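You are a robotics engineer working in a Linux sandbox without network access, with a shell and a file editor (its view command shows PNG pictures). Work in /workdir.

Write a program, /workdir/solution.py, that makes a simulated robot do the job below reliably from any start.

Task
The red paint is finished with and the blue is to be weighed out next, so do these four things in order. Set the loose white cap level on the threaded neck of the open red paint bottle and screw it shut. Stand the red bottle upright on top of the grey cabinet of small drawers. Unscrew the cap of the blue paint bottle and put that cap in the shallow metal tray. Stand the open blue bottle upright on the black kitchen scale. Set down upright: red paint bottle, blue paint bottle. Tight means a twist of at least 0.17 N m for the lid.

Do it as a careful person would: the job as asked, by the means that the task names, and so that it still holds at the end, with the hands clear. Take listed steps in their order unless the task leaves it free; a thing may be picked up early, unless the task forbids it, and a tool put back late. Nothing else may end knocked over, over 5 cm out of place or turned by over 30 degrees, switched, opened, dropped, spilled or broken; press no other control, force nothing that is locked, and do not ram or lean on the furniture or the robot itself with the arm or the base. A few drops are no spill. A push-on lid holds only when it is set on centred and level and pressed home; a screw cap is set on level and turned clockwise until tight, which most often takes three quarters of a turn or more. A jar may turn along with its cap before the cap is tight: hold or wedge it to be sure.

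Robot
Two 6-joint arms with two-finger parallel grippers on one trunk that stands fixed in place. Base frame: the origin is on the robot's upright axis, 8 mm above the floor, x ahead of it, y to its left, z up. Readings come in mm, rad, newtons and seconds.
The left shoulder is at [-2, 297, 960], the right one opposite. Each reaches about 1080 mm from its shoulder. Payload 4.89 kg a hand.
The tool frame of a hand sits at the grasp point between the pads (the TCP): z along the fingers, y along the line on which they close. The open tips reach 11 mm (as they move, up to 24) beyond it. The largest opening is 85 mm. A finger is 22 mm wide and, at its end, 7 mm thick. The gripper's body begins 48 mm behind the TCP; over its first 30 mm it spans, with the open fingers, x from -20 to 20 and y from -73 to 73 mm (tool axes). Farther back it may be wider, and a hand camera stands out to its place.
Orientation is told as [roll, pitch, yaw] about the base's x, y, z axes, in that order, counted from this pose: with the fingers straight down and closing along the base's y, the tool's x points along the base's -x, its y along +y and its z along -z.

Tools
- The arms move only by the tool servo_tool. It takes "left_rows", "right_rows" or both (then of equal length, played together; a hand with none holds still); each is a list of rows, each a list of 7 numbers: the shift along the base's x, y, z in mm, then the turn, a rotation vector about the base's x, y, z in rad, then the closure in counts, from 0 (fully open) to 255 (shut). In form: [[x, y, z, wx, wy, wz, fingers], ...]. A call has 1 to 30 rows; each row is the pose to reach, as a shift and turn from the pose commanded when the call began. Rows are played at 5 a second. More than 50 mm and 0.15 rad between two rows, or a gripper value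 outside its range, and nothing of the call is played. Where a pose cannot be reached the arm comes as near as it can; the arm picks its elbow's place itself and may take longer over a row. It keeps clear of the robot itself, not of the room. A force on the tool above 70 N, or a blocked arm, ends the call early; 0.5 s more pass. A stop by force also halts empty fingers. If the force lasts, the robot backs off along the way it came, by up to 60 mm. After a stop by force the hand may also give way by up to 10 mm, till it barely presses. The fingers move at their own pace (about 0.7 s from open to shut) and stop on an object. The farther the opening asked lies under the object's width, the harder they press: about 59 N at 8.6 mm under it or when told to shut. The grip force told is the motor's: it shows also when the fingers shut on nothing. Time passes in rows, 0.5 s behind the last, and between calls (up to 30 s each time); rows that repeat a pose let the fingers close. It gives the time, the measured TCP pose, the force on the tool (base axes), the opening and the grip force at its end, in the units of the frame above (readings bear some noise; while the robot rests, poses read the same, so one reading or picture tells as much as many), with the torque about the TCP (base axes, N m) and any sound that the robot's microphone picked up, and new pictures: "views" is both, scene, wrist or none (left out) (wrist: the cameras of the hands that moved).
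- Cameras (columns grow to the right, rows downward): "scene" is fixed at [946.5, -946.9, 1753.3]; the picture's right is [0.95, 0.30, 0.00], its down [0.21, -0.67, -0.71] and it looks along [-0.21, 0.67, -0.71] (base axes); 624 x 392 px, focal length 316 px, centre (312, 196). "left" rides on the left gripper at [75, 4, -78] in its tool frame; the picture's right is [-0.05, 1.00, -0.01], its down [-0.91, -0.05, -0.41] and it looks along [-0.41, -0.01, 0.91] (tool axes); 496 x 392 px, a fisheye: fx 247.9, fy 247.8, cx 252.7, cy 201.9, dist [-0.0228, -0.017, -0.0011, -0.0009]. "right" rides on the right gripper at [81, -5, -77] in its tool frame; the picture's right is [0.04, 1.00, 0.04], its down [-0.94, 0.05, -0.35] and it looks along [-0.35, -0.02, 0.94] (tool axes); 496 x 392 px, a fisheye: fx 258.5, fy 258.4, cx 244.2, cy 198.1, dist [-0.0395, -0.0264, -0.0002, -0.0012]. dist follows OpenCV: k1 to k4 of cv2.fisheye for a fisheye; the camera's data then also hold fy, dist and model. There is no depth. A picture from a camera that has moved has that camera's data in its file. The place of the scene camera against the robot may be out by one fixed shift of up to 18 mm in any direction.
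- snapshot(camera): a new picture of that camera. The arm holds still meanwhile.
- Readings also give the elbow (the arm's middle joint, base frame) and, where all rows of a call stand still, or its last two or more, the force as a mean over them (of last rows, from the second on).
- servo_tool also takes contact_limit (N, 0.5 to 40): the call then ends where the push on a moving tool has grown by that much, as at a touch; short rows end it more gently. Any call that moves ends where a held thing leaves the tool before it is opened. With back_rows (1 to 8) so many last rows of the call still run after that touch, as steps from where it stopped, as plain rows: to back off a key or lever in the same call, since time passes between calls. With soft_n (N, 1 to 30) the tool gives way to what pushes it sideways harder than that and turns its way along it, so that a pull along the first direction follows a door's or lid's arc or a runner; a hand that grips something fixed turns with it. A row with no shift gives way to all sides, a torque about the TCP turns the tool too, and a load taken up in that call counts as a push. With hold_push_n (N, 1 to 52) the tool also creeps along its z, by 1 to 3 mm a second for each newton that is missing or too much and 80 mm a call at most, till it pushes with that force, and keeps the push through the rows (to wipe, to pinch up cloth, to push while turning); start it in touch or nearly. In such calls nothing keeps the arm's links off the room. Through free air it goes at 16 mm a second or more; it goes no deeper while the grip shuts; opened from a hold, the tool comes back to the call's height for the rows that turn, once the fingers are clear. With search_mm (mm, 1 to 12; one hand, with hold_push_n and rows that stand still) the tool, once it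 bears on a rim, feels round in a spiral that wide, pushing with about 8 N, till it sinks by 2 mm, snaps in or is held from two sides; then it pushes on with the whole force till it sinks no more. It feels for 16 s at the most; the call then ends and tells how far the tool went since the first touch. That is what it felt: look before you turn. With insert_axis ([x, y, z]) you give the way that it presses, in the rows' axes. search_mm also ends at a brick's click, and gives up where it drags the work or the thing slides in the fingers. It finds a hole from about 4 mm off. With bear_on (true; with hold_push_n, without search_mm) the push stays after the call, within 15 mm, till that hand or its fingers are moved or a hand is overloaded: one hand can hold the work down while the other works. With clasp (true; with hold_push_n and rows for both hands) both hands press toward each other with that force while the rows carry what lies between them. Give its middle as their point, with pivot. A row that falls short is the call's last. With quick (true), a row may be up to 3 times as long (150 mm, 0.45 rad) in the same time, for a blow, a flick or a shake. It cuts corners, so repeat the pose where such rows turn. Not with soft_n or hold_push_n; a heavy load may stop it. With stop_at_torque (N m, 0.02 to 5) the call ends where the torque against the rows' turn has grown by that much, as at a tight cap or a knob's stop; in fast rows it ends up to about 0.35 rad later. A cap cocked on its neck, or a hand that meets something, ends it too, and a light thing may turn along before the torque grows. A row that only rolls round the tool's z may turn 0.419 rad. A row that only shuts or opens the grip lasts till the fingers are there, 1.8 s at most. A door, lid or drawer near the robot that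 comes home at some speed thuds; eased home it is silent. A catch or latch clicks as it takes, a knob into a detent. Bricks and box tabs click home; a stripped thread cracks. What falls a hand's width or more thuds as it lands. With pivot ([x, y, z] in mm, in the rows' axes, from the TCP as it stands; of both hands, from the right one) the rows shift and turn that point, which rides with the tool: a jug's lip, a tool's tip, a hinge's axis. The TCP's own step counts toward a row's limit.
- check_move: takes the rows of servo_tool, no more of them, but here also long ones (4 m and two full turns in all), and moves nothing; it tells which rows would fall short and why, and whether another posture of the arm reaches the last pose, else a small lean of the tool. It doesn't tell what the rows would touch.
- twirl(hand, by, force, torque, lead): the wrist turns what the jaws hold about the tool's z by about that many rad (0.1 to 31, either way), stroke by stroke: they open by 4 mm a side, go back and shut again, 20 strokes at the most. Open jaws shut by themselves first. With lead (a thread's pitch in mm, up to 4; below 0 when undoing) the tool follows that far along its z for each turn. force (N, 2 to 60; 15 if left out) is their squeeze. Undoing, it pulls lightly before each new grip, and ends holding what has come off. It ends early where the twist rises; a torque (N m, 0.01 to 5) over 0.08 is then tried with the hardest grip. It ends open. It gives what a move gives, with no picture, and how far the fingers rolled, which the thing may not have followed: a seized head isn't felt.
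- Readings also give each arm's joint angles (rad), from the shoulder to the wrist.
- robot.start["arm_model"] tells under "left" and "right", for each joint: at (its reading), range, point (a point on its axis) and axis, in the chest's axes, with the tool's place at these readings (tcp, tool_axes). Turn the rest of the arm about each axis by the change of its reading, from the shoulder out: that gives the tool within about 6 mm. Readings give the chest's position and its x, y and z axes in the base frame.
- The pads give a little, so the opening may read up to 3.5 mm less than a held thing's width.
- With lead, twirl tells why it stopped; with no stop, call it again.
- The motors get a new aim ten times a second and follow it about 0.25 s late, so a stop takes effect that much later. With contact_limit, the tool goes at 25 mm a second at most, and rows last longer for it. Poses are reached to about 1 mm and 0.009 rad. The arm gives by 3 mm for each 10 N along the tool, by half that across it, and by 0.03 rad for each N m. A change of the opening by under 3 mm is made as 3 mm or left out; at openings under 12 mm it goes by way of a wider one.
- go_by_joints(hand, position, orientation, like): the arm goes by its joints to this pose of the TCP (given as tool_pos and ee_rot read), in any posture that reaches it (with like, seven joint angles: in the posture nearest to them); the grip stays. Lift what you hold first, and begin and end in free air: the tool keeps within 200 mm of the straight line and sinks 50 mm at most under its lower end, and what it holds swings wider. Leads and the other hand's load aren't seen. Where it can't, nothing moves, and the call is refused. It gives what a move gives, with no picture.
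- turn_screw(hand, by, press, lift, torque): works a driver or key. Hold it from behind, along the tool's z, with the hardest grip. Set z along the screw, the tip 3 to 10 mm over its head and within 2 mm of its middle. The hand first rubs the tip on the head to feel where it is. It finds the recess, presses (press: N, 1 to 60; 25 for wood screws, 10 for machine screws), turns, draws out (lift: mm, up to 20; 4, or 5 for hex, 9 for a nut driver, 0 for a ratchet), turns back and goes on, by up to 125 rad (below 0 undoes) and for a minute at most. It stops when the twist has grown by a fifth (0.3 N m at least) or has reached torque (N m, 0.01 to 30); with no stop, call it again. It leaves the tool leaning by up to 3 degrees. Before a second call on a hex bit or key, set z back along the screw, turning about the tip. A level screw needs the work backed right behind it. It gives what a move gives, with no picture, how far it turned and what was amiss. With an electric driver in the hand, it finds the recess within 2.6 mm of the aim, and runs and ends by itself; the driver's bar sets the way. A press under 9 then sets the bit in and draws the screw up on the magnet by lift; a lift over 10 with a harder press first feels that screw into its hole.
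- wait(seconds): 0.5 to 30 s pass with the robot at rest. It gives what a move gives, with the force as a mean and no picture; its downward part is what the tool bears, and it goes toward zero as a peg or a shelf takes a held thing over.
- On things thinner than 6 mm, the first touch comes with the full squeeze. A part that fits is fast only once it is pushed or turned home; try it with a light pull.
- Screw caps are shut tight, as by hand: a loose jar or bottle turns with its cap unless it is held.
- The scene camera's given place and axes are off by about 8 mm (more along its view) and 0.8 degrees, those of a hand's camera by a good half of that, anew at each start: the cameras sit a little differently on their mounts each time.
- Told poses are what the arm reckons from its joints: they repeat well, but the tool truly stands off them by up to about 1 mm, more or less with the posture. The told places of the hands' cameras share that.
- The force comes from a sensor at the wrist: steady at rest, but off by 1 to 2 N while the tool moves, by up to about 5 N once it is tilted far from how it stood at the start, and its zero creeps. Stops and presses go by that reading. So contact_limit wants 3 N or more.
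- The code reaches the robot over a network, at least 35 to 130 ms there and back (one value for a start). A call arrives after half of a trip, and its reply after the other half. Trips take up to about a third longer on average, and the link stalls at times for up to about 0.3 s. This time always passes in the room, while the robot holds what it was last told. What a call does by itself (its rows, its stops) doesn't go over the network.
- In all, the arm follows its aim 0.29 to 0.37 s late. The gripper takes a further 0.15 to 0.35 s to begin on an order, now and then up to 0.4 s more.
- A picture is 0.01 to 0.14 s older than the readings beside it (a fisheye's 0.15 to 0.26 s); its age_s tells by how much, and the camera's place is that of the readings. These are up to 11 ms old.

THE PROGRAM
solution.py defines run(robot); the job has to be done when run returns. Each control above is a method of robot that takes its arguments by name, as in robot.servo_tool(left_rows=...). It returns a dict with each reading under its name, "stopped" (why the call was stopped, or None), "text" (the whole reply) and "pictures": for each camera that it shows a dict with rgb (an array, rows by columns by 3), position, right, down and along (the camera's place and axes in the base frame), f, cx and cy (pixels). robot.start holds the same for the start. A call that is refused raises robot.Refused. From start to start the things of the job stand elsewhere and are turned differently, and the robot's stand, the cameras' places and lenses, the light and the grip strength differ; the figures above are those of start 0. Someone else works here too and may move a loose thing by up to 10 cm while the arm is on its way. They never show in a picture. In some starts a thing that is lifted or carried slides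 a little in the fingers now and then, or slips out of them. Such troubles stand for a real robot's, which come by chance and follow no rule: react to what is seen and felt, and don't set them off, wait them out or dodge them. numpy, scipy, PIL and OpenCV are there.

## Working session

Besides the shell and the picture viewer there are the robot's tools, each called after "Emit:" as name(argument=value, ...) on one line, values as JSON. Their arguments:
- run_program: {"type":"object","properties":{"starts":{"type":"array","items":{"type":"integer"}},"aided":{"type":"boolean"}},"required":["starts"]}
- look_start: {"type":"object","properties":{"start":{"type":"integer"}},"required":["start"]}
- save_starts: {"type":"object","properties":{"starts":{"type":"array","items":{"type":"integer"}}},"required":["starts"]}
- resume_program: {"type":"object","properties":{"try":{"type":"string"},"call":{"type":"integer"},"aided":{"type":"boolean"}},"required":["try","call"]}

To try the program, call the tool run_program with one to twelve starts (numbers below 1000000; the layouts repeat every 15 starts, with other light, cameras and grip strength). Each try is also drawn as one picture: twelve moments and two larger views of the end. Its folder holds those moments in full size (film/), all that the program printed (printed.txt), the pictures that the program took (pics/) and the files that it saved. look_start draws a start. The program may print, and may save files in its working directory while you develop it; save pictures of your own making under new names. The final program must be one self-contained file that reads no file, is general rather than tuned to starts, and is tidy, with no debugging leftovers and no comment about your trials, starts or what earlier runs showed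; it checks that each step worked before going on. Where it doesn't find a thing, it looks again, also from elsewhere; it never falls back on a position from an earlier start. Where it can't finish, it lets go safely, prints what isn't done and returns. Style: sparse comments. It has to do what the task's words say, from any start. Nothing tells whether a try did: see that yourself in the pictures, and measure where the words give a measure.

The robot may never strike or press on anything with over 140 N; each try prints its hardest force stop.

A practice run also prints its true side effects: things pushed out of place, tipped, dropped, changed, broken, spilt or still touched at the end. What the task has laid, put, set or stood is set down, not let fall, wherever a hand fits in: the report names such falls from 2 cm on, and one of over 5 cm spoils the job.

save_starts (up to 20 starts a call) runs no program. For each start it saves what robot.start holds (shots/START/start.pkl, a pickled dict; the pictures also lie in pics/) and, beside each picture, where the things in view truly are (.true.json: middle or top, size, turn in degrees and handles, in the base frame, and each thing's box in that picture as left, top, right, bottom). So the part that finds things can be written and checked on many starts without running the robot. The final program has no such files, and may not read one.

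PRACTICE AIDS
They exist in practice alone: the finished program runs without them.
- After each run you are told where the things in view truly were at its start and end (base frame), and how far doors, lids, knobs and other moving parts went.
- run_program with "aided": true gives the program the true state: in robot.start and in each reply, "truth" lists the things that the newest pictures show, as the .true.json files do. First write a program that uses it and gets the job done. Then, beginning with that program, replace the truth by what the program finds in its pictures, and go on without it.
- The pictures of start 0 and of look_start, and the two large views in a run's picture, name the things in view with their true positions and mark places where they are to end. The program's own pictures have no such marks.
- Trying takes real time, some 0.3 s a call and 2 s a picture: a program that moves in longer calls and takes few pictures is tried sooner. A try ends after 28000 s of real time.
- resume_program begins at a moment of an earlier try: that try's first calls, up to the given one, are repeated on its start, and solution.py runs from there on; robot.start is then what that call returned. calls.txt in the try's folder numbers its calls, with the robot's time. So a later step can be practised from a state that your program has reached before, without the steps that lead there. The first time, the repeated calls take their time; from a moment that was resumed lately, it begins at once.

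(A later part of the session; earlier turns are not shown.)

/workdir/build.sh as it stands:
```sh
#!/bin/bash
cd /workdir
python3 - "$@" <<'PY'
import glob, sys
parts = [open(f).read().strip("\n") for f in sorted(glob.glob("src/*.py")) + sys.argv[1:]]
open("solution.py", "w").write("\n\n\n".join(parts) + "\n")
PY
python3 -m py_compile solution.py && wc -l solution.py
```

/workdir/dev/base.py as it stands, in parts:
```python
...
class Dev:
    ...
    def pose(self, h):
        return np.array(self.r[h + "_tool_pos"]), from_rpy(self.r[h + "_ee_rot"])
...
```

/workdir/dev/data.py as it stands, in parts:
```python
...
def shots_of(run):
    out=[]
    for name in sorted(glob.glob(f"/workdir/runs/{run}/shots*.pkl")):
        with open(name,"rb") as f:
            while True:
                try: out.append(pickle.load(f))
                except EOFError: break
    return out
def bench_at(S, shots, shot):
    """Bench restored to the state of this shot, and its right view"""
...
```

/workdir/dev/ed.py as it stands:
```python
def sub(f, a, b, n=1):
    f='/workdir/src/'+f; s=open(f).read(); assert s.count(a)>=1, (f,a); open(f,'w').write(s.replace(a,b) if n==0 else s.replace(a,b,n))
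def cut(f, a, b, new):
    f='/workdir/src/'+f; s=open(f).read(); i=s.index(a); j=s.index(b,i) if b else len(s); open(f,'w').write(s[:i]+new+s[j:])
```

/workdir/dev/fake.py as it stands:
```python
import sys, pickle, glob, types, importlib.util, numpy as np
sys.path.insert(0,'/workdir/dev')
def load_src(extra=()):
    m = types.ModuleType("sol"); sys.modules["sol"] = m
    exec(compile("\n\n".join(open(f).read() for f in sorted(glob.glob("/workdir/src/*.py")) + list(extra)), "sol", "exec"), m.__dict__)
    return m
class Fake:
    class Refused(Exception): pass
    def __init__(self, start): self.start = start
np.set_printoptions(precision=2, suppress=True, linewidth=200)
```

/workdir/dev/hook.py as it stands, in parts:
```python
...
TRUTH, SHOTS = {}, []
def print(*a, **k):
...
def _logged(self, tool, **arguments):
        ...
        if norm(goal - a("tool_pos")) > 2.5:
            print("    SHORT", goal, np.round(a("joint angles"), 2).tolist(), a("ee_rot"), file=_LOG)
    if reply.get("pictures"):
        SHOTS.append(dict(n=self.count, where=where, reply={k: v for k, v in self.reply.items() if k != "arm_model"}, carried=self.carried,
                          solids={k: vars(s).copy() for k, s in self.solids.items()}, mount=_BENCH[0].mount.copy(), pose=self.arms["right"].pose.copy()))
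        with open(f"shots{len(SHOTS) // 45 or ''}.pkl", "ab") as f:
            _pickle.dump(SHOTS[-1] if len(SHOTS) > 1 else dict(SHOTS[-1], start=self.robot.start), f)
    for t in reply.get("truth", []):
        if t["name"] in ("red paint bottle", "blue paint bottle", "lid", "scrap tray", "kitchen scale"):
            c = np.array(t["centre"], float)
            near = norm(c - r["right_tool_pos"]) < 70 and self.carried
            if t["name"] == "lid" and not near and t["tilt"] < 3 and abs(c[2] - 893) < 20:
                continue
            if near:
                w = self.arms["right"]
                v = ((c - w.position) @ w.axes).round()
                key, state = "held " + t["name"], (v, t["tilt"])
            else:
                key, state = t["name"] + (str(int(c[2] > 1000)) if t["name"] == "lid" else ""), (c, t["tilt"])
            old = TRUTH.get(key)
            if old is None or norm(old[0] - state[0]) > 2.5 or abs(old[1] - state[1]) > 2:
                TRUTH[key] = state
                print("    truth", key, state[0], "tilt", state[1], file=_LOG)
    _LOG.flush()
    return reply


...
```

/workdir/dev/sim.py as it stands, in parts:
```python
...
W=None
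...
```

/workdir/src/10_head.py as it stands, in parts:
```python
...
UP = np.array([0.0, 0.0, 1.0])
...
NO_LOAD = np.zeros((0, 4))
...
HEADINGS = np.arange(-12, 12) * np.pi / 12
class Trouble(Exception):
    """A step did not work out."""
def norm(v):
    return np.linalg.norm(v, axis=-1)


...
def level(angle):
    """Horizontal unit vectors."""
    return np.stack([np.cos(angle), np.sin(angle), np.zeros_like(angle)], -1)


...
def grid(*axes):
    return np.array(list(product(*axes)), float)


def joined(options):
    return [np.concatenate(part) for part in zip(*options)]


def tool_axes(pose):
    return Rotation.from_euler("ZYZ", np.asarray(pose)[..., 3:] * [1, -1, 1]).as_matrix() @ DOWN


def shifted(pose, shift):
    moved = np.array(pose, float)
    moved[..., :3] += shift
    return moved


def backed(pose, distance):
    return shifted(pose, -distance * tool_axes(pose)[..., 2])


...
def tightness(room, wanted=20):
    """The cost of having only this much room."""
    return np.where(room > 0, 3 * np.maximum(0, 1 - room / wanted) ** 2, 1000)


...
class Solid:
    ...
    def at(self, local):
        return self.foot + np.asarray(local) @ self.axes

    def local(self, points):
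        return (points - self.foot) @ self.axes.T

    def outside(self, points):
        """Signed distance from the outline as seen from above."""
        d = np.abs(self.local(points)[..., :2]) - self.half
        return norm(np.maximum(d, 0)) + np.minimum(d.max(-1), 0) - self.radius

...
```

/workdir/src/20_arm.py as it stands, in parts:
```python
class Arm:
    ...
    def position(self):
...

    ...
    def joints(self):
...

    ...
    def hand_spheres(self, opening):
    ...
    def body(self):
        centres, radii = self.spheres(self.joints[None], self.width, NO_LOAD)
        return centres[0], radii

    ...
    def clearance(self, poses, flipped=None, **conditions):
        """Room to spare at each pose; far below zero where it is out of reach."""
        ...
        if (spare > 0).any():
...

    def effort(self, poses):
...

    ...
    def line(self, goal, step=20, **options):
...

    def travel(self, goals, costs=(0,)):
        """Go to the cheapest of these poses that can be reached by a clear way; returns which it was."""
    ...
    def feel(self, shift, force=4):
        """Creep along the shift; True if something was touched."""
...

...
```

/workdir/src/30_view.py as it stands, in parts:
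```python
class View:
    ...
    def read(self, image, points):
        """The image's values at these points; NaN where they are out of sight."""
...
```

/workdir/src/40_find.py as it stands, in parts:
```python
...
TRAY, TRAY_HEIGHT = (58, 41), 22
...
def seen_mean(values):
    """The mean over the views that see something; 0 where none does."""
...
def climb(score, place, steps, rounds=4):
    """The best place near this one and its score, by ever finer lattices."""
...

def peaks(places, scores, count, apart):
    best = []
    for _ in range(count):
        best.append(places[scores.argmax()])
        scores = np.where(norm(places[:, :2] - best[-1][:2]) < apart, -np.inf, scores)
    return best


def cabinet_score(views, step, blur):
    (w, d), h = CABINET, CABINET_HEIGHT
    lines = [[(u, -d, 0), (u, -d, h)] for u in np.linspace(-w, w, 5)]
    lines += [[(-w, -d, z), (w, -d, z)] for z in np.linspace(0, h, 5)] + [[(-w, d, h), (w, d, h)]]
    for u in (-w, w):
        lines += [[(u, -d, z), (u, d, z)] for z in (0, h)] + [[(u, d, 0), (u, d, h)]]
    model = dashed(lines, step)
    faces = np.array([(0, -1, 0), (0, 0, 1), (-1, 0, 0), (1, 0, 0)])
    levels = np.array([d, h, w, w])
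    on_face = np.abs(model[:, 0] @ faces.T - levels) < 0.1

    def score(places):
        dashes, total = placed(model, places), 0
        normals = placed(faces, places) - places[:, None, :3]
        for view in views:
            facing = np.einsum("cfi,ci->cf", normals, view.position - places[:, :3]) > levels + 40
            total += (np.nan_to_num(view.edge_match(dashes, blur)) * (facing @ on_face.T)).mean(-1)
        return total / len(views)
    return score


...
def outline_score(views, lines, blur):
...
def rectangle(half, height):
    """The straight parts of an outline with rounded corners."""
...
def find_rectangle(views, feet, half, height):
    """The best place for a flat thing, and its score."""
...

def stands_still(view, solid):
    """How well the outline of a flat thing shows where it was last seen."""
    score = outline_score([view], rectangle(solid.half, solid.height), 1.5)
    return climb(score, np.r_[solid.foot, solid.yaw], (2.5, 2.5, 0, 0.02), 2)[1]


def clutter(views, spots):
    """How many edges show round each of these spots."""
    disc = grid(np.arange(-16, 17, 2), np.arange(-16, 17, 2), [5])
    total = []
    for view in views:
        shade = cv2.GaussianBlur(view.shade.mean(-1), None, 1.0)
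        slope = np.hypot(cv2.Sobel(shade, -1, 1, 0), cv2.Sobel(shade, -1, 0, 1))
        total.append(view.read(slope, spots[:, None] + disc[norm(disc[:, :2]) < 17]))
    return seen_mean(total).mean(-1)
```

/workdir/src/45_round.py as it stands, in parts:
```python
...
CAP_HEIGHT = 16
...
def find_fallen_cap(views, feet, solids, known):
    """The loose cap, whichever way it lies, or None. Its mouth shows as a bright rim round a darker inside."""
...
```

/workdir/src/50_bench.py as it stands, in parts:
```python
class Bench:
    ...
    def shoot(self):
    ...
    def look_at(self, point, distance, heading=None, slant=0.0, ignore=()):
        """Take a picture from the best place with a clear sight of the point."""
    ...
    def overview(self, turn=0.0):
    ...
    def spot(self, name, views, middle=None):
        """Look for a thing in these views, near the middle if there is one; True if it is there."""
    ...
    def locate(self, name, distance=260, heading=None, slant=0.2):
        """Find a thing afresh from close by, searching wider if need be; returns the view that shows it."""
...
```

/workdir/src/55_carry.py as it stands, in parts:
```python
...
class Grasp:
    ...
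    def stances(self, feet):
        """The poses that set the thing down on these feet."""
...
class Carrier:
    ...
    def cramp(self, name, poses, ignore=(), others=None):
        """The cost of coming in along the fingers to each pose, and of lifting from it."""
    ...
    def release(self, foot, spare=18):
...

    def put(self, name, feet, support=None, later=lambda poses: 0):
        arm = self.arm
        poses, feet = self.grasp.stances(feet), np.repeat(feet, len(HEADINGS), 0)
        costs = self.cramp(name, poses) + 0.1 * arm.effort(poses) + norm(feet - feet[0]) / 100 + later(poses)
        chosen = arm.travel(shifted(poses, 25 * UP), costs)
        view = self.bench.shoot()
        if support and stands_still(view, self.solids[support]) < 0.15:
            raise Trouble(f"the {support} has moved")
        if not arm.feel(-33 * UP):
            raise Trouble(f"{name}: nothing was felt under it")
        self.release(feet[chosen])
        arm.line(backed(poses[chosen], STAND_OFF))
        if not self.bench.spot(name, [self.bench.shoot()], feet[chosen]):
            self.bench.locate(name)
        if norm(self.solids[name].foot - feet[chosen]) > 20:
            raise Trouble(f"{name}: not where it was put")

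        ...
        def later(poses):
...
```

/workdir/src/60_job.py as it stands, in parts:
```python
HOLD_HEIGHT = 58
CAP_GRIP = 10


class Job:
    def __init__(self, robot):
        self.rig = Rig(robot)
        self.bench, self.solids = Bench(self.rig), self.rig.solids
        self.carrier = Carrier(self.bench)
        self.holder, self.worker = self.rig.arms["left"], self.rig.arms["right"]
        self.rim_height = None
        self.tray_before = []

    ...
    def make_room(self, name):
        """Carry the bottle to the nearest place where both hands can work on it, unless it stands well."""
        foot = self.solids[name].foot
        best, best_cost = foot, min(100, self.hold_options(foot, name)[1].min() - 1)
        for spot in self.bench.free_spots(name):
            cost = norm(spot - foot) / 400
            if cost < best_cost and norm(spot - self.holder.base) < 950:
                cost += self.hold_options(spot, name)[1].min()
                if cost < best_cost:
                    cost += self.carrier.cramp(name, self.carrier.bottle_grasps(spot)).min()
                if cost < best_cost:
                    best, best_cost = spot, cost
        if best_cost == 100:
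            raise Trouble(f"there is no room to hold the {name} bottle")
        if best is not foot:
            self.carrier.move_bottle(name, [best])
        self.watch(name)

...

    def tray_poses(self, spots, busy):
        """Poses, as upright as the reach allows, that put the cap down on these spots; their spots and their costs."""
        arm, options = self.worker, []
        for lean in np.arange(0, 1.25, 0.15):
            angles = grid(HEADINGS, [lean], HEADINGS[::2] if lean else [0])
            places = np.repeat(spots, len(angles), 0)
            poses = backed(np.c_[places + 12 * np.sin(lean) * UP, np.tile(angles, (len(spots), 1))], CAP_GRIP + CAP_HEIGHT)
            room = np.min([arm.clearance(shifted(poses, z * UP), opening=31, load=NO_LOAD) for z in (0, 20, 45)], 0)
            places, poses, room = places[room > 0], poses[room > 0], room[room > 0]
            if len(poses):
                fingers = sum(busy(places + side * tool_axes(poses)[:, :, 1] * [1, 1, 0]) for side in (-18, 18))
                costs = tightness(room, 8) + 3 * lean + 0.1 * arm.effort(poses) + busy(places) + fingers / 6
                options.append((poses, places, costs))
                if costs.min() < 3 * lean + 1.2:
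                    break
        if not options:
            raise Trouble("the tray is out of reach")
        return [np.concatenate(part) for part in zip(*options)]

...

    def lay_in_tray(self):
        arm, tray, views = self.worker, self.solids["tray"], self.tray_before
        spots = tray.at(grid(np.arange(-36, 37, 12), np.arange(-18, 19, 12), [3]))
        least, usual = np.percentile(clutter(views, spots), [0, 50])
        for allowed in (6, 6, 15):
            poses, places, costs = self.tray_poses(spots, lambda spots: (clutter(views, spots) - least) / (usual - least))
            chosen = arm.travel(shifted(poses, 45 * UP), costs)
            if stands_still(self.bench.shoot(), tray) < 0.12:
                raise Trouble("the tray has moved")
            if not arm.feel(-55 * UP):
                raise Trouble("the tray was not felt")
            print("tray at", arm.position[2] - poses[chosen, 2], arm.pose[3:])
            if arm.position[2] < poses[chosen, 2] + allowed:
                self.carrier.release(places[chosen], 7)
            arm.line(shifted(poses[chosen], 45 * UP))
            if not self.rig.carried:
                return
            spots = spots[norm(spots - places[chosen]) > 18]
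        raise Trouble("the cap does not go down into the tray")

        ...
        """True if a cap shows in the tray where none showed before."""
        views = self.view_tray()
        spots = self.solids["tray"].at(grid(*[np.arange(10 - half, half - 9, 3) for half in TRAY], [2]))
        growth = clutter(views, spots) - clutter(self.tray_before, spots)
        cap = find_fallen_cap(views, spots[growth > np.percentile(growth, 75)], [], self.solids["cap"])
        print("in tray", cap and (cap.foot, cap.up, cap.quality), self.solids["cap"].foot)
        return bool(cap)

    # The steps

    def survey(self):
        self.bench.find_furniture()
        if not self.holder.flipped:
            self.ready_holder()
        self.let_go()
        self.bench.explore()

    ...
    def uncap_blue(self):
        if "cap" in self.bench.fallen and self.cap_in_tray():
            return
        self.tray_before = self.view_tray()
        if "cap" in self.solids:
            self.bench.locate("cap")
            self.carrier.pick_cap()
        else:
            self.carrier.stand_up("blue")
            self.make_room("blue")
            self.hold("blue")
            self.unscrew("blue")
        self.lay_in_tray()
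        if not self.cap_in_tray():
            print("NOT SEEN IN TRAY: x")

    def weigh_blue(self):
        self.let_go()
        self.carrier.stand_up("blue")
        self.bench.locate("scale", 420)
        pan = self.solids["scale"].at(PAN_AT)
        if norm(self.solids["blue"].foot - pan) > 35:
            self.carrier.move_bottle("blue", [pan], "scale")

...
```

View /workdir/tmp/m.png

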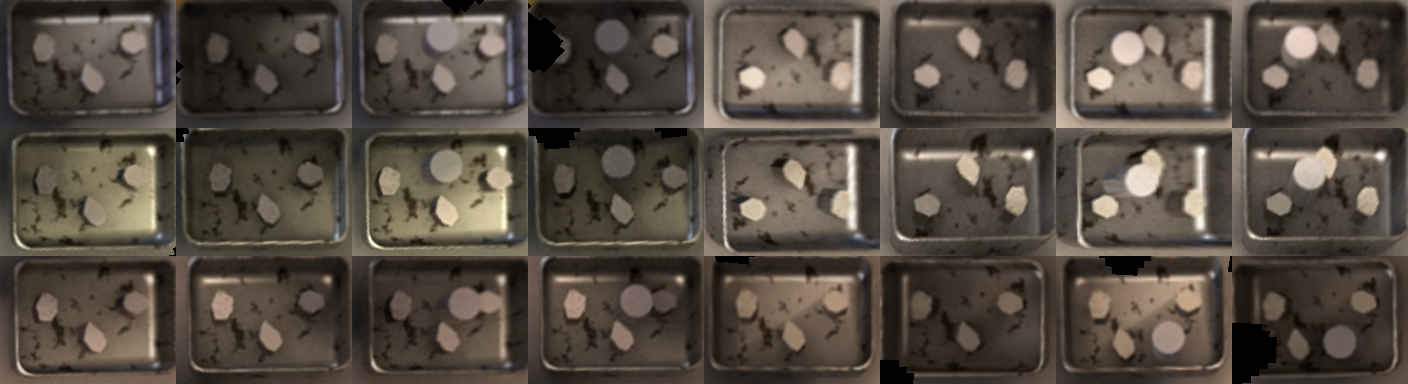

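```bash
cd /workdir/dev && python3 - <<'E'
from ed import *
cut("40_find.py", "def clutter", None, '''def tray_floor(tray, step, border):
    return tray.at(grid(*[np.arange(border - half, half - border + 1, step) for half in TRAY], [3]))


def find_scraps(views, tray):
    """The pale lumps that lie in the tray."""
    spots, contrasts = tray_floor(tray, 2, 10), []
    for view in views:
        inner, outer = (view.read(view.shade, spots + 7 * UP + radius * level(HEADINGS)[:, None]).mean(-1) for radius in (4, 13))
        contrasts.append(np.percentile(inner - outer, 20, axis=0))
    scores = seen_mean(contrasts)
    clear = scores > max(0.05, 0.25 * scores.max())
    return np.array(peaks(spots[clear], scores[clear], 6, 15)).reshape(-1, 3)
''')
cut("40_find.py", "def peaks", "def cabinet_score", '''def peaks(places, scores, count, apart):
    best = []
    while len(places) and len(best) < count:
        best.append(places[scores.argmax()])
        rest = norm(places[:, :2] - best[-1][:2]) >= apart
        places, scores = places[rest], scores[rest]
    return best


''')
E
cat > t_intray.py <<'E'
from data import *
import cv2,sys
S=load_src()
ims=[]
for run in sys.argv[1:]:
    sh=shots_of(run)
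    bef=[bench_at(S,sh,s) for s in sh if s["where"][:2]==["uncap_blue","view_tray"]][-2:]
    aft=[bench_at(S,sh,s) for s in sh if s["where"][:2]==["uncap_blue","cap_in_tray"]][-2:]
    if not aft: continue
    out=[]
    for pair in (bef,aft):
        b=pair[-1][0]; views=[p[1] for p in pair]; b.spot("tray",views,b.solids["tray"].foot); t=b.solids["tray"]
        if not out: scraps=S.find_scraps(views,t); print(run, t.local(scraps)[:,:2].round().astype(int).tolist(), end=" ")
        spots=S.tray_floor(t,3,10); spots=spots[(S.norm(spots[:,None]-scraps)>14).all(1)]
        known=aft[-1][0].solids["cap"]
        c=S.find_fallen_cap(views,spots,[],known); out.append(c)
        print(c and (round(float(c.quality),2), int(S.norm(c.foot-known.foot)), int(S.norm(c.foot-scraps).min())), end=" ")
    print()
E
python3 t_intray.py 022_start2{2,3,5,6,7,8}
```

```text
022_start22 [[-36, -13], [0, 11], [36, -17]] None (0.37, 0, 29) 
022_start23 [[-32, 9], [2, -19], [36, 7]] None (0.48, 2, 12) 
022_start25 [[-32, -11], [34, -15], [2, 11], [-16, 27], [46, 17]] None (0.44, 1, 29) 
022_start26 [[-30, 11], [2, -17], [48, -29], [38, 5], [48, 29]] None (0.36, 3, 15) 
022_start27 [[-32, -11], [4, 13], [40, -15], [48, -31]] (0.26, 20, 9) (0.34, 4, 24) 
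022_start28 [[0, 13], [-34, -13], [34, -13]] None (0.5, 0, 12) 
```

```bash
cd /workdir/dev && python3 - <<'E'
from data import *
for run in ("022_start28","022_start23","022_start27"):
    sh=shots_of(run)
    for s in sh:
        if s["where"][:2] in (["uncap_blue","view_tray"],["uncap_blue","cap_in_tray"]):
            T=s["reply"]["truth"]; tr=[t for t in T if t["name"]=="scrap tray"][0]
            print(run[-2:], s["n"], [(t["name"],t["centre"],t.get("size"),t.get("yaw"),t["tilt"]) for t in T if "centre" in t and np.linalg.norm(np.subtract(t["centre"],tr["centre"]))<70])
E
```

```text
28 94 [('scrap tray', [507.0, -1087.0, 818.0], [120.0, 85.0, 22.0], -96.0, 0), ('foam offcut', [493.0, -1084.0, 816.0], [22.0, 14.0, 11.0], -49.0, 0), ('foam offcut', [522.0, -1056.0, 816.0], [19.0, 17.0, 11.0], -99.0, 0), ('foam offcut', [513.0, -1121.0, 816.0], [21.0, 16.0, 11.0], 1.0, 0)]
28 96 [('scrap tray', [507.0, -1087.0, 818.0], [120.0, 85.0, 22.0], -96.0, 0), ('foam offcut', [522.0, -1056.0, 816.0], [19.0, 17.0, 11.0], -99.0, 0), ('foam offcut', [493.0, -1084.0, 816.0], [22.0, 14.0, 11.0], -49.0, 0), ('foam offcut', [513.0, -1121.0, 816.0], [21.0, 16.0, 11.0], 1.0, 0)]
28 147 [('scrap tray', [504.0, -1092.0, 818.0], [120.0, 85.0, 22.0], -96.0, 0), ('lid', [488.0, -1072.0, 819.0], [24.0, 24.0, 16.0], -157.0, 0), ('foam offcut', [483.0, -1105.0, 816.0], [22.0, 14.0, 11.0], -40.0, 0), ('foam offcut', [519.0, -1060.0, 816.0], [19.0, 17.0, 11.0], -99.0, 0), ('foam offcut', [510.0, -1125.0, 816.0], [21.0, 16.0, 11.0], 1.0, 0)]
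28 149 [('scrap tray', [504.0, -1092.0, 818.0], [120.0, 85.0, 22.0], -96.0, 0), ('lid', [488.0, -1072.0, 819.0], [24.0, 24.0, 16.0], -157.0, 0), ('foam offcut', [519.0, -1060.0, 816.0], [19.0, 17.0, 11.0], -99.0, 0), ('foam offcut', [483.0, -1105.0, 816.0], [22.0, 14.0, 11.0], -40.0, 0), ('foam offcut', [510.0, -1125.0, 816.0], [21.0, 16.0, 11.0], 1.0, 0)]
23 79 [('scrap tray', [1006.0, -557.0, 804.0], [120.0, 85.0, 22.0], 12.0, 0), ('foam offcut', [972.0, -553.0, 803.0], [19.0, 17.0, 11.0], 9.0, 0), ('foam offcut', [1009.0, -572.0, 803.0], [22.0, 14.0, 11.0], 59.0, 0), ('foam offcut', [1037.0, -541.0, 803.0], [21.0, 16.0, 11.0], 109.0, 0)]
23 81 [('scrap tray', [1006.0, -557.0, 804.0], [120.0, 85.0, 22.0], 12.0, 0), ('foam offcut', [972.0, -553.0, 803.0], [19.0, 17.0, 11.0], 9.0, 0), ('foam offcut', [1009.0, -572.0, 803.0], [22.0, 14.0, 11.0], 59.0, 0), ('foam offcut', [1037.0, -541.0, 803.0], [21.0, 16.0, 11.0], 109.0, 0)]
23 126 [('scrap tray', [1012.0, -560.0, 804.0], [120.0, 85.0, 22.0], 13.0, 0), ('lid', [998.0, -575.0, 805.0], [24.0, 24.0, 16.0], -52.0, 0), ('foam offcut', [975.0, -556.0, 803.0], [19.0, 17.0, 11.0], 10.0, 0), ('foam offcut', [1020.0, -575.0, 803.0], [22.0, 14.0, 11.0], 59.0, 0), ('foam offcut', [1042.0, -544.0, 803.0], [21.0, 16.0, 11.0], 110.0, 0)]
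23 128 [('scrap tray', [1012.0, -560.0, 804.0], [120.0, 85.0, 22.0], 13.0, 0), ('lid', [998.0, -575.0, 805.0], [24.0, 24.0, 16.0], -52.0, 0), ('foam offcut', [975.0, -556.0, 803.0], [19.0, 17.0, 11.0], 10.0, 0), ('foam offcut', [1020.0, -575.0, 803.0], [22.0, 14.0, 11.0], 59.0, 0), ('foam offcut', [1042.0, -544.0, 803.0], [21.0, 16.0, 11.0], 110.0, 0)]
27 93 [('scrap tray', [1047.0, -431.0, 816.0], [120.0, 85.0, 22.0], -146.0, 0), ('foam offcut', [1024.0, -457.0, 814.0], [21.0, 16.0, 11.0], -49.0, 0), ('foam offcut', [1039.0, -418.0, 814.0], [22.0, 14.0, 11.0], -99.0, 0), ('foam offcut', [1080.0, -422.0, 814.0], [19.0, 17.0, 11.0], -149.0, 0)]
27 95 [('scrap tray', [1047.0, -431.0, 816.0], [120.0, 85.0, 22.0], -146.0, 0), ('foam offcut', [1039.0, -418.0, 814.0], [22.0, 14.0, 11.0], -99.0, 0), ('foam offcut', [1024.0, -457.0, 814.0], [21.0, 16.0, 11.0], -49.0, 0), ('foam offcut', [1080.0, -422.0, 814.0], [19.0, 17.0, 11.0], -149.0, 0)]
27 142 [('scrap tray', [1047.0, -431.0, 816.0], [120.0, 85.0, 22.0], -146.0, 0), ('foam offcut', [1024.0, -457.0, 814.0], [21.0, 16.0, 11.0], -49.0, 0), ('foam offcut', [1039.0, -418.0, 814.0], [22.0, 14.0, 11.0], -99.0, 0), ('lid', [1061.0, -432.0, 817.0], [24.0, 24.0, 16.0], 175.0, 0), ('foam offcut', [1080.0, -422.0, 814.0], [19.0, 17.0, 11.0], -149.0, 0)]
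27 144 [('scrap tray', [1047.0, -431.0, 816.0], [120.0, 85.0, 22.0], -146.0, 0), ('lid', [1061.0, -432.0, 817.0], [24.0, 24.0, 16.0], 175.0, 0), ('foam offcut', [1039.0, -418.0, 814.0], [22.0, 14.0, 11.0], -99.0, 0), ('foam offcut', [1024.0, -457.0, 814.0], [21.0, 16.0, 11.0], -49.0, 0), ('foam offcut', [1080.0, -422.0, 814.0], [19.0, 17.0, 11.0], -149.0, 0)]
```

```bash
cd /workdir/dev && python3 - <<'E'
from ed import *
cut("40_find.py", "def find_scraps", None, '''def find_scraps(views, tray):
    """The middles of the pale lumps that lie in the tray."""
    spots, contrasts = tray_floor(tray, 2, 14) + 5 * UP, []
    for view in views:
        inner, outer = (view.read(view.shade, spots + 3 * UP + radius * level(HEADINGS)[:, None]).mean(-1) for radius in (4, 13))
        contrasts.append(np.percentile(inner - outer, 20, axis=0))
    scores = seen_mean(contrasts)
    clear = scores > max(0.05, 0.25 * scores.max())
    spots, scores = spots[clear], scores[clear]
    return np.reshape([np.average(spots, 0, scores * (norm(spots - peak) < 9)) for peak in peaks(spots, scores, 6, 15)], (-1, 3))
''')
cut("60_job.py", "    def tray_poses", "    # The steps", '''    def tray_poses(self):
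        """Poses, as upright as the reach allows, that put the cap down between the scraps; their spots and their costs."""
        arm, options = self.worker, []
        spots = tray_floor(self.solids["tray"], 4, 21)
        spots = np.array(peaks(spots, norm(spots[:, None] - self.scraps).min(1, initial=99) - norm(spots - spots.mean(0)) / 4, 24, 5))
        spheres = np.vstack([arm.hand_spheres(30), arm.load])
        for lean in np.arange(0, 1.25, 0.15):
            angles = grid(HEADINGS, [lean], HEADINGS[::2] if lean else [0])
            places = np.repeat(spots, len(angles), 0)
            poses = backed(np.c_[places + 12 * np.sin(lean) * UP, np.tile(angles, (len(spots), 1))], CAP_GRIP + CAP_HEIGHT)
            room = np.min([arm.clearance(shifted(poses, z * UP), opening=30, load=NO_LOAD) for z in (4, 20, 45)], 0)
            places, poses, room = places[room > 0], poses[room > 0], room[room > 0]
            if len(poses):
                centres = poses[:, None, :3] + spheres[:, :3] @ tool_axes(poses).transpose(0, 2, 1)
                gaps = (norm(centres[:, :, None] - self.scraps) - spheres[:, 3:] - SCRAP_RADIUS).min((1, 2), initial=7)
                costs = tightness(room, 6) + 0.3 * (7 - gaps) + 3 * lean + 0.05 * arm.effort(poses)
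                options.append((poses, places, costs))
                if costs.min() < 3 * lean + 1.5:
                    break
        if not options:
            raise Trouble("the tray is out of reach")
        return joined(options)

    def view_tray(self):
        facing = self.solids["counter"].yaw + np.pi / 2
        views = [self.bench.locate("tray", 260, facing + turn, 0.45) for turn in (0, -1.5)]
        self.bench.spot("tray", views, self.solids["tray"].foot)
        return views

    def lay_in_tray(self):
        arm = self.worker
        for allowed in (6, 6, 15):
            poses, places, costs = self.tray_poses()
            chosen = arm.travel(shifted(poses, 45 * UP), costs)
            if stands_still(self.bench.shoot(), self.solids["tray"]) < 0.12:
                raise Trouble("the tray has moved")
            if not arm.feel(-55 * UP):
                raise Trouble("the tray was not felt")
            print("tray at", arm.position[2] - poses[chosen, 2], arm.pose[3:])
            if arm.position[2] < poses[chosen, 2] + allowed:
                self.carrier.release(places[chosen], 6)
            arm.line(shifted(poses[chosen], 45 * UP))
            if not self.rig.carried:
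                return
            self.scraps = np.vstack([self.scraps, places[chosen]])
        raise Trouble("the cap does not go down into the tray")

    def cap_in_tray(self):
        views = self.view_tray()
        spots = tray_floor(self.solids["tray"], 3, 10)
        cap = find_fallen_cap(views, spots[(norm(spots[:, None] - self.scraps) > 15).all(1)], [], self.solids["cap"])
        print("in tray", cap and (cap.foot, cap.up, cap.quality), self.solids["cap"].foot)
        return cap and (cap.quality > 0.3 or norm(cap.foot - self.solids["cap"].foot) < 8)

''')
sub("60_job.py", "self.tray_before = []", "self.scraps = None")
sub("60_job.py", "self.tray_before = self.view_tray()", 'self.scraps = find_scraps(self.view_tray(), self.solids["tray"])')
sub("60_job.py", "CAP_GRIP = 10", "CAP_GRIP = 10\nSCRAP_RADIUS = 10")
E
cat > t_intray.py <<'E'
from data import *
import cv2,sys,time
S=load_src()
for run in sys.argv[1:]:
    sh=shots_of(run)
    bs=[s for s in sh if s["where"][:2]==["uncap_blue","view_tray"]][-2:]
    bef=[bench_at(S,sh,s) for s in bs]
    b=bef[-1][0]; views=[p[1] for p in bef]; b.spot("tray",views,b.solids["tray"].foot); t=b.solids["tray"]
    scraps=S.find_scraps(views,t); T=bs[-1]["reply"]["truth"]
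    true=np.array([x["centre"] for x in T if x["name"]=="foam offcut"]); tr=[x for x in T if x["name"]=="scrap tray"][0]
    true=true[S.norm(true-tr["centre"])<70]
    print(run, len(scraps), S.norm((true[:,None]-scraps)[...,:2]).min(1).round(1), "tray err", t.local(np.array(tr["centre"]))[:2].round(1), end=" ")
    s=[s for s in sh if s["where"][:2]==["uncap_blue","lay_in_tray"]][0]
    b,v=bench_at(S,sh,s); job=S.Job(Fake(sh[0]["start"])); job.rig=b.rig; job.bench=b; job.solids=b.solids; job.worker=b.arm; job.scraps=scraps
    b.arm.load=np.array([[0,0,18,12.]]); t0=time.time()
    p,pl,c=job.tray_poses(); i=c.argmin()
    print(t.local(pl[i])[:2].round(), p[i,3:].round(2), "cost %.2f"%c[i], "%.1fs"%(time.time()-t0), "still %.2f"%S.stands_still(v,t), [round(float(S.stands_still(v,S.replace(t,foot=t.at([*d,0])))),2) for d in ((15,0),(0,15),(-15,0),(0,-15),(40,0),(-40,0),(30,30))])
E
python3 t_intray.py 022_start2{2,3,5,6,7,8}
```

```text
022_start22 3 [1.8 0.2 2.4] tray err [-0.2 -2.8] [-13.  -8.] [-0.52  0.15 -1.05] cost 2.16 7.8s still 0.41 [0.23, 0.28, 0.28, 0.34, 0.12, 0.12, 0.03]
022_start23 3 [1.1 1.4 2.8] tray err [ 1.6 -0.7] [15.  4.] [0.26 0.3  0.52] cost 2.46 2.2s still 0.33 [0.21, 0.17, 0.3, 0.25, 0.11, 0.09, 0.01]
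022_start25 5 [1.4 2.3 3.3] tray err [ 1.3 -0.3] [-17.   4.] [1.31 0.   0.  ] cost 2.14 7.9s still 0.44 [0.3, 0.18, 0.26, 0.25, 0.17, 0.12, 0.01]
022_start26 4 [2.7 3.  3.3] tray err [1.2 0. ] [15. 16.] [0.26 0.45 2.09] cost 2.75 0.6s still 0.44 [0.27, 0.31, 0.35, 0.36, 0.11, 0.13, 0.04]
022_start27 3 [3.3 2.3 3.4] tray err [ 0.6 -2.6] [-9. -4.] [-0.26  0.3   1.57] cost 2.92 5.8s still 0.41 [0.27, 0.23, 0.29, 0.35, 0.07, 0.15, 0.01]
022_start28 3 [0.3 1.4 2. ] tray err [-0.8 -1.9] [-13.  -8.] [-0.52  0.15 -0.52] cost 2.07 7.4s still 0.36 [0.25, 0.18, 0.26, 0.25, 0.09, 0.17, 0.02]
```

```bash
cd /workdir/dev && cat > t_still.py <<'E'
from data import *
import cv2,sys,time,os
S=load_src()
for run in sys.argv[1:]:
    run=os.path.basename(run); sh=shots_of(run)
    for s in sh:
        name="tray" if s["where"][:2]==["uncap_blue","lay_in_tray"] and s["carried"] else "scale" if s["where"][0]=="weigh_blue" and s["carried"] and "move_bottle" in s["where"] else None
        if not name: continue
        b,v=bench_at(S,sh,s); t=b.solids[name]; t0=time.time()
        feet=t.foot+S.grid(np.arange(-102,105,6),np.arange(-102,105,6),[0])
        place,score=S.find_rectangle([v],feet,t.half,t.height)
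        print(run,name,"still %.2f best %.2f off %d"%(S.stands_still(v,t),score,S.norm(place[:3]-t.foot)),[round(float(S.stands_still(v,S.replace(t,foot=t.at([*d,0])))),2) for d in ((25,0),(0,25),(-25,0),(0,-25),(50,0),(0,50))], "%.1fs"%(time.time()-t0))
E
python3 t_still.py ../runs/022_* ../runs/017_*
```

```text
022_start22 tray still 0.41 best 0.42 off 1 [0.14, 0.24, 0.18, 0.16, 0.11, 0.09] 0.3s
022_start22 scale still 0.39 best 0.42 off 1 [0.1, 0.23, 0.12, 0.2, 0.06, 0.16] 0.3s
022_start23 tray still 0.33 best 0.34 off 0 [0.15, 0.07, 0.14, 0.21, 0.13, 0.04] 0.3s
022_start23 tray still 0.31 best 0.33 off 4 [0.08, 0.09, 0.12, 0.19, 0.06, 0.05] 0.3s
022_start23 scale still 0.27 best 0.29 off 39 [0.04, 0.2, 0.09, 0.11, 0.04, 0.21] 0.3s
022_start25 tray still 0.44 best 0.47 off 1 [0.13, 0.13, 0.17, 0.15, 0.11, 0.07] 0.3s
022_start25 scale still 0.52 best 0.57 off 2 [0.23, 0.11, 0.19, 0.17, 0.15, 0.12] 0.3s
022_start26 tray still 0.44 best 0.46 off 0 [0.14, 0.1, 0.18, 0.22, 0.11, 0.05] 0.3s
022_start26 scale still 0.40 best 0.43 off 3 [0.11, 0.22, 0.11, 0.16, 0.14, 0.21] 0.3s
022_start27 tray still 0.41 best 0.43 off 0 [0.15, 0.11, 0.13, 0.18, 0.07, 0.1] 0.3s
022_start27 tray still 0.44 best 0.45 off 1 [0.26, 0.1, 0.2, 0.23, 0.09, 0.06] 0.3s
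022_start27 scale still 0.44 best 0.47 off 3 [0.19, 0.14, 0.28, 0.24, 0.16, 0.12] 0.3s
022_start28 tray still 0.36 best 0.37 off 1 [0.16, 0.13, 0.26, 0.1, 0.05, 0.09] 0.3s
022_start28 tray still 0.40 best 0.40 off 2 [0.11, 0.2, 0.25, 0.15, 0.07, 0.08] 0.3s
022_start28 tray still 0.35 best 0.37 off 0 [0.15, 0.14, 0.17, 0.1, 0.08, 0.1] 0.3s
022_start28 scale still 0.23 best 0.24 off 2 [0.07, 0.19, 0.03, 0.15, 0.05, 0.13] 0.3s
```

```bash
cd /workdir/dev && python3 - <<'E'
from ed import *
cut("40_find.py", "def stands_still", "def tray_floor", '''def drift(view, solid):
    """How far a flat thing has been moved; zero unless its outline shows clearly better elsewhere."""
    score = outline_score([view], rectangle(solid.half, solid.height), 1.2)
    _, here = climb(score, np.r_[solid.foot, solid.yaw], (2.5, 2.5, 0, 0.02), 3)
    reach = np.arange(-108, 109, 6)
    place, best = find_rectangle([view], solid.at(grid(reach, reach, [0])), solid.half, solid.height)
    return (place[:3] - solid.foot) * (best > here + 0.08)


''')
sub("20_arm.py", "self.spheres(self.joints[None], self.width, NO_LOAD)", "self.spheres(self.joints[None], self.width, self.load)")
cut("55_carry.py", "    def put(", "        if not arm.feel(-33", '''    def put(self, name, feet, support=None, later=lambda poses: 0):
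        arm = self.arm
        poses, feet = self.grasp.stances(feet), np.repeat(feet, len(HEADINGS), 0)
        for _ in range(4):
            costs = self.cramp(name, poses) + 0.1 * arm.effort(poses) + norm(feet - feet[0]) / 100 + later(poses)
            chosen = arm.travel(shifted(poses, 25 * UP), costs)
            shift = drift(self.bench.shoot(), support) if support else np.zeros(3)
            if not shift.any():
                break
            support.foot, feet, poses = support.foot + shift, feet + shift, shifted(poses, shift)
        else:
            raise Trouble(f"{name}: its place does not keep still")
''')
sub("60_job.py", '[pan], "scale")', '[pan], self.solids["scale"])')
cut("60_job.py", "    def lay_in_tray", "            if not arm.feel(-55", '''    def lay_in_tray(self):
        arm = self.worker
        for allowed in (6, 6, 15, 15):
            poses, places, costs = self.tray_poses()
            chosen = arm.travel(shifted(poses, 45 * UP), costs)
            if drift(self.bench.shoot(), self.solids["tray"]).any():
                self.scraps = find_scraps(self.view_tray(), self.solids["tray"])
                continue
''')
E
sed -n 1,200p sim.py
```

```text
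"""Kinematic stand-in for planning tests: perception by truth, contacts by known heights."""
import sys, time, traceback, io, contextlib
from data import *
from scipy.spatial.transform import Rotation
S=load_src(); UP=S.UP; norm=S.norm
D=datasets(); import os; SLIP=os.environ.get("SLIP")
class World:
    class Refused(Exception): pass
    def __init__(self,n,seed):
        d=D[n]; T=d["truth"]; self.start=dict(d["start"]); self.rows=0; self.calls=0; self.carry=[]; self.mingap=(99,)
        rng=np.random.default_rng(seed); self.rng=rng
        cab=true_cab(S,T); self.z=z=cab.foot[2]; self.cab=cab
        c=lambda k: np.r_[T[k]["centre"][:2],z]
        self.th={}
        for k in T:
            if k.endswith("paint bottle"):
                self.th[k.split()[0]]=S.Round(c(k),102,radius=18,colour=1+0j,capped=not k.startswith("red"))
        if "violet" not in self.th and n in(0,3,4,8,14,11,6): pass
        self.th["cap"]=S.Round.posed(S.CAP,c("lid0"),UP,margin=3)
        self.th["scale"]=S.Solid(c("kitchen scale"),18,S.SCALE,np.radians(T["kitchen scale"]["yaw"]))
        self.th["tray"]=S.Solid(c("scrap tray"),22,S.TRAY,np.radians(T["scrap tray"]["yaw"]),margin=3,hollow=True)
        first,vs=views_of(S,d); views=[v for tag,v in vs if tag.startswith("survey")]
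        top=S.find_counter(views,cab)
        self.counter=S.Solid(top[:3]-800*UP,800,S.COUNTER,top[3],margin=0)
        self.moved=None; self.slip=SLIP
        if seed:
            for name in ("red","blue","cap"):
                self.shove(name,30,0)
            self.moved=["red","blue","cap","tray","scale"][seed%5]; self.shove(self.moved,100,50)
    def shove(self,name,hi,lo):
        s=self.th[name]; r=s.radius or max(s.half)
        for _ in range(200):
            f=s.foot+self.rng.uniform(lo,hi)*S.level(self.rng.uniform(0,7))
            pts=f[None] if s.radius else S.replace(s,foot=f).at(S.grid([-s.half[0],0,s.half[0]],[-s.half[1],0,s.half[1]],[0]))
            if self.counter.outside(pts).max()<-s.radius-15 and all(o.outside(pts).min()>s.radius+15 and S.replace(s,foot=f).outside(o.foot)>o.radius+15 for k,o in [*self.th.items(),("c",self.cab)] if k!=name):
                s.foot=f; return
    def topple(self,name,at):
        old=self.th[name]; shape=S.CAP if name=="cap" else S.CAPPED_BOTTLE if old.capped else S.BOTTLE
        for i in range(900):
            up=S.level(self.rng.uniform(0,7)); mid=np.r_[at[:2]+self.rng.normal(0,30+i/3,2),self.z+old.radius]
            new=S.Round.posed(shape,mid-shape[-1][2]/2*up,up,capped=old.capped,colour=old.colour,margin=old.margin)
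            pts=mid+np.outer([-1,0,1],up)*new.half[0]
            if self.counter.outside(pts).max()<-25 and all(o.outside(pts).min()>old.radius for k,o in [*self.th.items(),("c",self.cab)] if k!=name):
                self.th[name]=new; return
        raise RuntimeError
    def set(self,arm,pose,opening=None):
        q,sp=arm.solve(pose[None]); n=arm.name
        r={n+"_tool_pos":pose[:3].tolist(),n+"_ee_rot":Rotation.from_matrix(S.tool_axes(pose)@S.DOWN).as_euler("xyz").tolist(),n+"_joint angles":np.insert(q[0],2,0).tolist()}
        arm.rig.reply={**arm.rig.reply,**r}
        arm.pose,arm.aim,arm.aim_axes=pose.copy(),pose[:3].copy(),S.tool_axes(pose)
W=None
def near(arm):
    for k,s in W.th.items():
        if s.radius and s.distance(arm.position)<(14 if k=="cap" else 0) and (k!="cap" or arm.name=="right"): return k
        if s.radius and s.up[2]==0 and s.distance(arm.position)<12: return k
        if s.radius and s.capped and norm((s.foot-arm.position)[:2])<6 and 90<arm.position[2]-s.foot[2]<118: return k
def play(self,poses,**o):
    poses=np.array(poses); W.rows+=len(poses); W.calls+=1
    q,sp=self.solve(poses)
    if sp.min()<-0.04: print("   LIMIT",self.name,round(sp.min(),2),[f.name for f in traceback.extract_stack()[-5:-1]])
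    if len(poses)>1 and np.abs(np.diff(q,axis=0)).max()>1: print("   JUMP",self.name,[f.name for f in traceback.extract_stack()[-5:-1]])
    c=self.rig.carried if self.name=="right" else None
    if c: W.carry.append((len(poses),poses[:,2].max()-W.z,W.counter.outside(poses[:,:3]).max()))
    W.set(self,poses[-1]); k=near(self); w=self.opening
    if k: w=max(w,34.5 if k!="cap" and self.position[2]-W.th[k].foot[2]<90 else 23.6)
    if c: w=max(self.opening,23.6 if c=="cap" else 34.5)
    if c and W.slip==c and len(poses)>6:
        W.slip=None; w=self.opening; W.topple(c,self.position)
    self.rig.reply.update({self.name+"_grip_width":w,self.name+"_finger_force":20.*(w>self.opening)})
    if c and self.empty: raise S.Trouble("slip")
_release=S.Carrier.release
def release(self,foot,spare=18):
    k=self.rig.carried; _release(self,foot,spare); t=self.solids[k]; old=W.th[k]
    shape=S.CAP if k=="cap" else S.CAPPED_BOTTLE if old.capped else S.BOTTLE
    up=t.up/norm(t.up)
    if abs(up[2])>0.9: W.th[k]=S.Round.posed(shape,foot.copy(),np.sign(up[2])*UP,capped=old.capped,colour=old.colour,margin=old.margin)
    else:
        up=up*[1,1,0]; up/=norm(up); W.th[k]=S.Round.posed(shape,foot+old.radius*UP-shape[-1][2]/2*up,up,capped=old.capped,colour=old.colour,margin=old.margin)
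S.Carrier.release=release
def feel(self,shift,force=4):
    who=traceback.extract_stack()[-2].name; goal=S.shifted(self.pose,shift); z=None
    if who=="touch":
        b=min((s for k,s in W.th.items() if isinstance(s,S.Round) and k!="cap"),key=lambda s:norm((s.foot-self.position)[:2]))
        z=b.foot[2]+99.7+3.7*b.capped+23.5 if norm((b.foot-self.position)[:2])<10 else W.z+23.5
    if who=="seat_cap": z=W.z+99.7+15.2
    if who=="put": z=self.pose[2]-25
    if who=="lay_in_tray": z=self.pose[2]-44
    if z is not None: assert goal[2]<z<self.pose[2],(who,goal[2],z,self.pose[2]); goal[2]=z
    play(self,np.linspace(self.pose,goal,10)[1:]); return z is not None
def flip_to(self,pose): self.flipped=True; W.set(self,pose)
def twirl(self,by,torque):
    arm=self.worker; k=min(("red","blue"),key=lambda k:norm((W.th[k].foot-arm.position)[:2]))
    W.th[k].capped=by>0
    hs=S.poses_at(arm.pose[:3],S.grid(S.HEADINGS,[0],[0])); ok=arm.solve(hs)[1]>0
    W.set(arm,hs[W.rng.choice(np.nonzero(ok)[0])])
    if by>0: W.th.pop("cap",None); return "rose to the torque"
    W.th["cap"]=S.Round.posed(S.CAP,W.th[k].foot+88*UP,UP,margin=3); return "come off"
def spot(self,name,views,middle=None):
    names=[k for k,s in W.th.items() if isinstance(s,S.Round) and k not in ("cap",self.rig.carried)] if name not in("scale","tray","cap") else [name]
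    for k in names:
        if k in W.th: self.solids[k]=S.replace(W.th[k])
    return name in W.th
def furnish(self,margin):
    c=W.counter
    self.solids.update(cabinet=S.Solid(W.cab.foot,300,np.add(S.CABINET,5),W.cab.yaw,margin=margin),counter=c,wall=S.Solid(c.at([0,S.COUNTER[1]+500,0]),3000,(3000,500),c.yaw,margin=margin+15))
def explore(self):
    self.overview(); furnish(self,10); self.take_stock([], "cap")
    spots = self.free_spots("cap"); self.touch(spots[self.solids["cap"].outside(spots) > 35][:5], 35)
    for turn, slant, distance in ((-1.4, 0, 280), (0, 0.7, 250), (1.4, 0, 280), (0.3, 0.3, 220)):
        self.locate("cap", distance, W.counter.yaw+np.pi/2 + turn, slant)
S.Arm.play,S.Arm.feel,S.Arm.flip_to,S.Job.twirl=play,feel,flip_to,twirl
S.Bench.spot,S.Bench.explore=spot,explore
S.Bench.find_furniture=lambda self:furnish(self,45)
S.Bench.shoot=lambda self:"view"
S.clutter=lambda views,spots:1+0.1*np.sin(spots[:,0]/9+W.z)*np.cos(spots[:,1]/7)
S.stands_still=lambda *a:1
exec(open("/workdir/dev/sim_patch.py").read())
def one(a):
    global W
    n,seed=a; W=World(n,seed); out=io.StringIO(); t=time.time()
    with contextlib.redirect_stdout(out):
        try: S.run(W)
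        except Exception: print("CRASH",traceback.format_exc()[-600:])
    lines=[l for l in out.getvalue().split("\n") if ": " in l or "LIMIT" in l or "JUMP" in l or "CRASH" in l or "Error" in l or "line" in l]
    c=np.array(W.carry or [(0,0,0)])
    return f"{n} seed {seed} {W.moved or ''} rows {W.rows} carry {c[:,0].sum():.0f} out {c[:,2].max():.0f} cpu {time.time()-t:.0f} "+" | ".join(dict.fromkeys(l[:110] for l in lines))[:420], not lines
if __name__=="__main__":
    from multiprocessing import Pool
    ns=list(D) if sys.argv[1]=="all" else [int(x) for x in sys.argv[1].split(",")]
    seeds=[int(x) for x in sys.argv[2].split(",")]
    with Pool(2) as p: res=p.map(one,[(n,s and s+1000*n) for s in seeds for n in ns],1)
    for r,ok in res:
        if not ok or len(sys.argv)>3: print(r)
    print(sum(ok for _,ok in res),"of",len(res),"clean")
```

```bash
cd /workdir/dev && python3 - <<'E'
from ed import *
cut("60_job.py", "    def view_tray", "    def lay_in_tray", '''    def view_tray(self, turns=(0, -1.5)):
        facing = self.solids["counter"].yaw + np.pi / 2
        views = [self.bench.locate("tray", 260, facing + turn, 0.45) for turn in turns]
        self.bench.spot("tray", views, self.solids["tray"].foot)
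        return views

''')
cut("60_job.py", "    def cap_in_tray", "    # The steps", '''    def cap_in_tray(self):
        known = self.solids["cap"]
        for turns in ((0, -1.5), (-0.8, 1)):
            views = self.view_tray(turns)
            spots = tray_floor(self.solids["tray"], 3, 10)
            cap = find_fallen_cap(views, spots[(norm(spots[:, None] - self.scraps) > 15).all(1)], [], known)
            print("in tray", cap and (cap.foot, cap.up, round(cap.quality, 2)), known.foot)
            if cap and (cap.quality > 0.3 or norm(cap.foot - known.foot) < 8):
                return True
        return False

''')
sub("60_job.py", '''        if not self.cap_in_tray():
            print("NOT SEEN IN TRAY: x")
''', '''        if not self.cap_in_tray():
            if self.bench.spot("cap", self.bench.overview()):
                raise Trouble("the cap lies outside the tray")
            print("In doubt: the cap was set down in the tray, but does not show there")
''')
sub("60_job.py", '''[pan], self.solids["scale"])
''', '''[pan], self.solids["scale"])
        self.bench.look_at(pan, 420, ignore=("blue",))
''')
s=open("sim.py").read()
s=s.replace("S.clutter=lambda views,spots:1+0.1*np.sin(spots[:,0]/9+W.z)*np.cos(spots[:,1]/7)\nS.stands_still=lambda *a:1",
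"S.find_scraps=lambda views,tray:tray.at([[-33,-12,8],[35,-15,8],[1,13,8]])\nS.drift=lambda *a:np.zeros(3)\nS.find_fallen_cap=lambda v,s,t,known:S.replace(W.th['cap'],quality=1) if W.th['tray'].outside(W.th['cap'].foot)<0 else None")
open("sim.py","w").write(s)
s=open("hook.py").read()
s=s.replace('''"scrap tray", "kitchen scale"):''','''"scrap tray", "kitchen scale"):''')
s=s.replace('''            near = norm(c - r["right_tool_pos"]) < 70 and self.carried''','''            near = norm(c - r["right_tool_pos"]) < 70 and self.carried and t["name"][:3] == {"cap": "lid"}.get(self.carried, self.carried)[:3]''')
s=s.replace('''                TRUTH[key] = state
                print("    truth", key, state[0], "tilt", state[1], file=_LOG)''','''                TRUTH[key] = state
                print("    truth", key, state[0], "tilt", state[1], "JUMP %d" % norm(old[0] - state[0]) if old and not near and norm(old[0] - state[0]) > 12 and norm(c - r["right_tool_pos"]) > 60 else "", file=_LOG)''')
open("hook.py","w").write(s)
E
cat sim_patch.py; cd /workdir; ./build.sh dev/hook.py; cd dev; export OMP_NUM_THREADS=1; timeout 550 python3 sim.py all 0; grep -h "TEXT" ../runs/022*/log.txt | grep -i -o "sound[^|]*\|micro[^|]*\|heard[^|]*" | sort | uniq -c
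```

```text
1702 solution.py
14 of 14 clean
```

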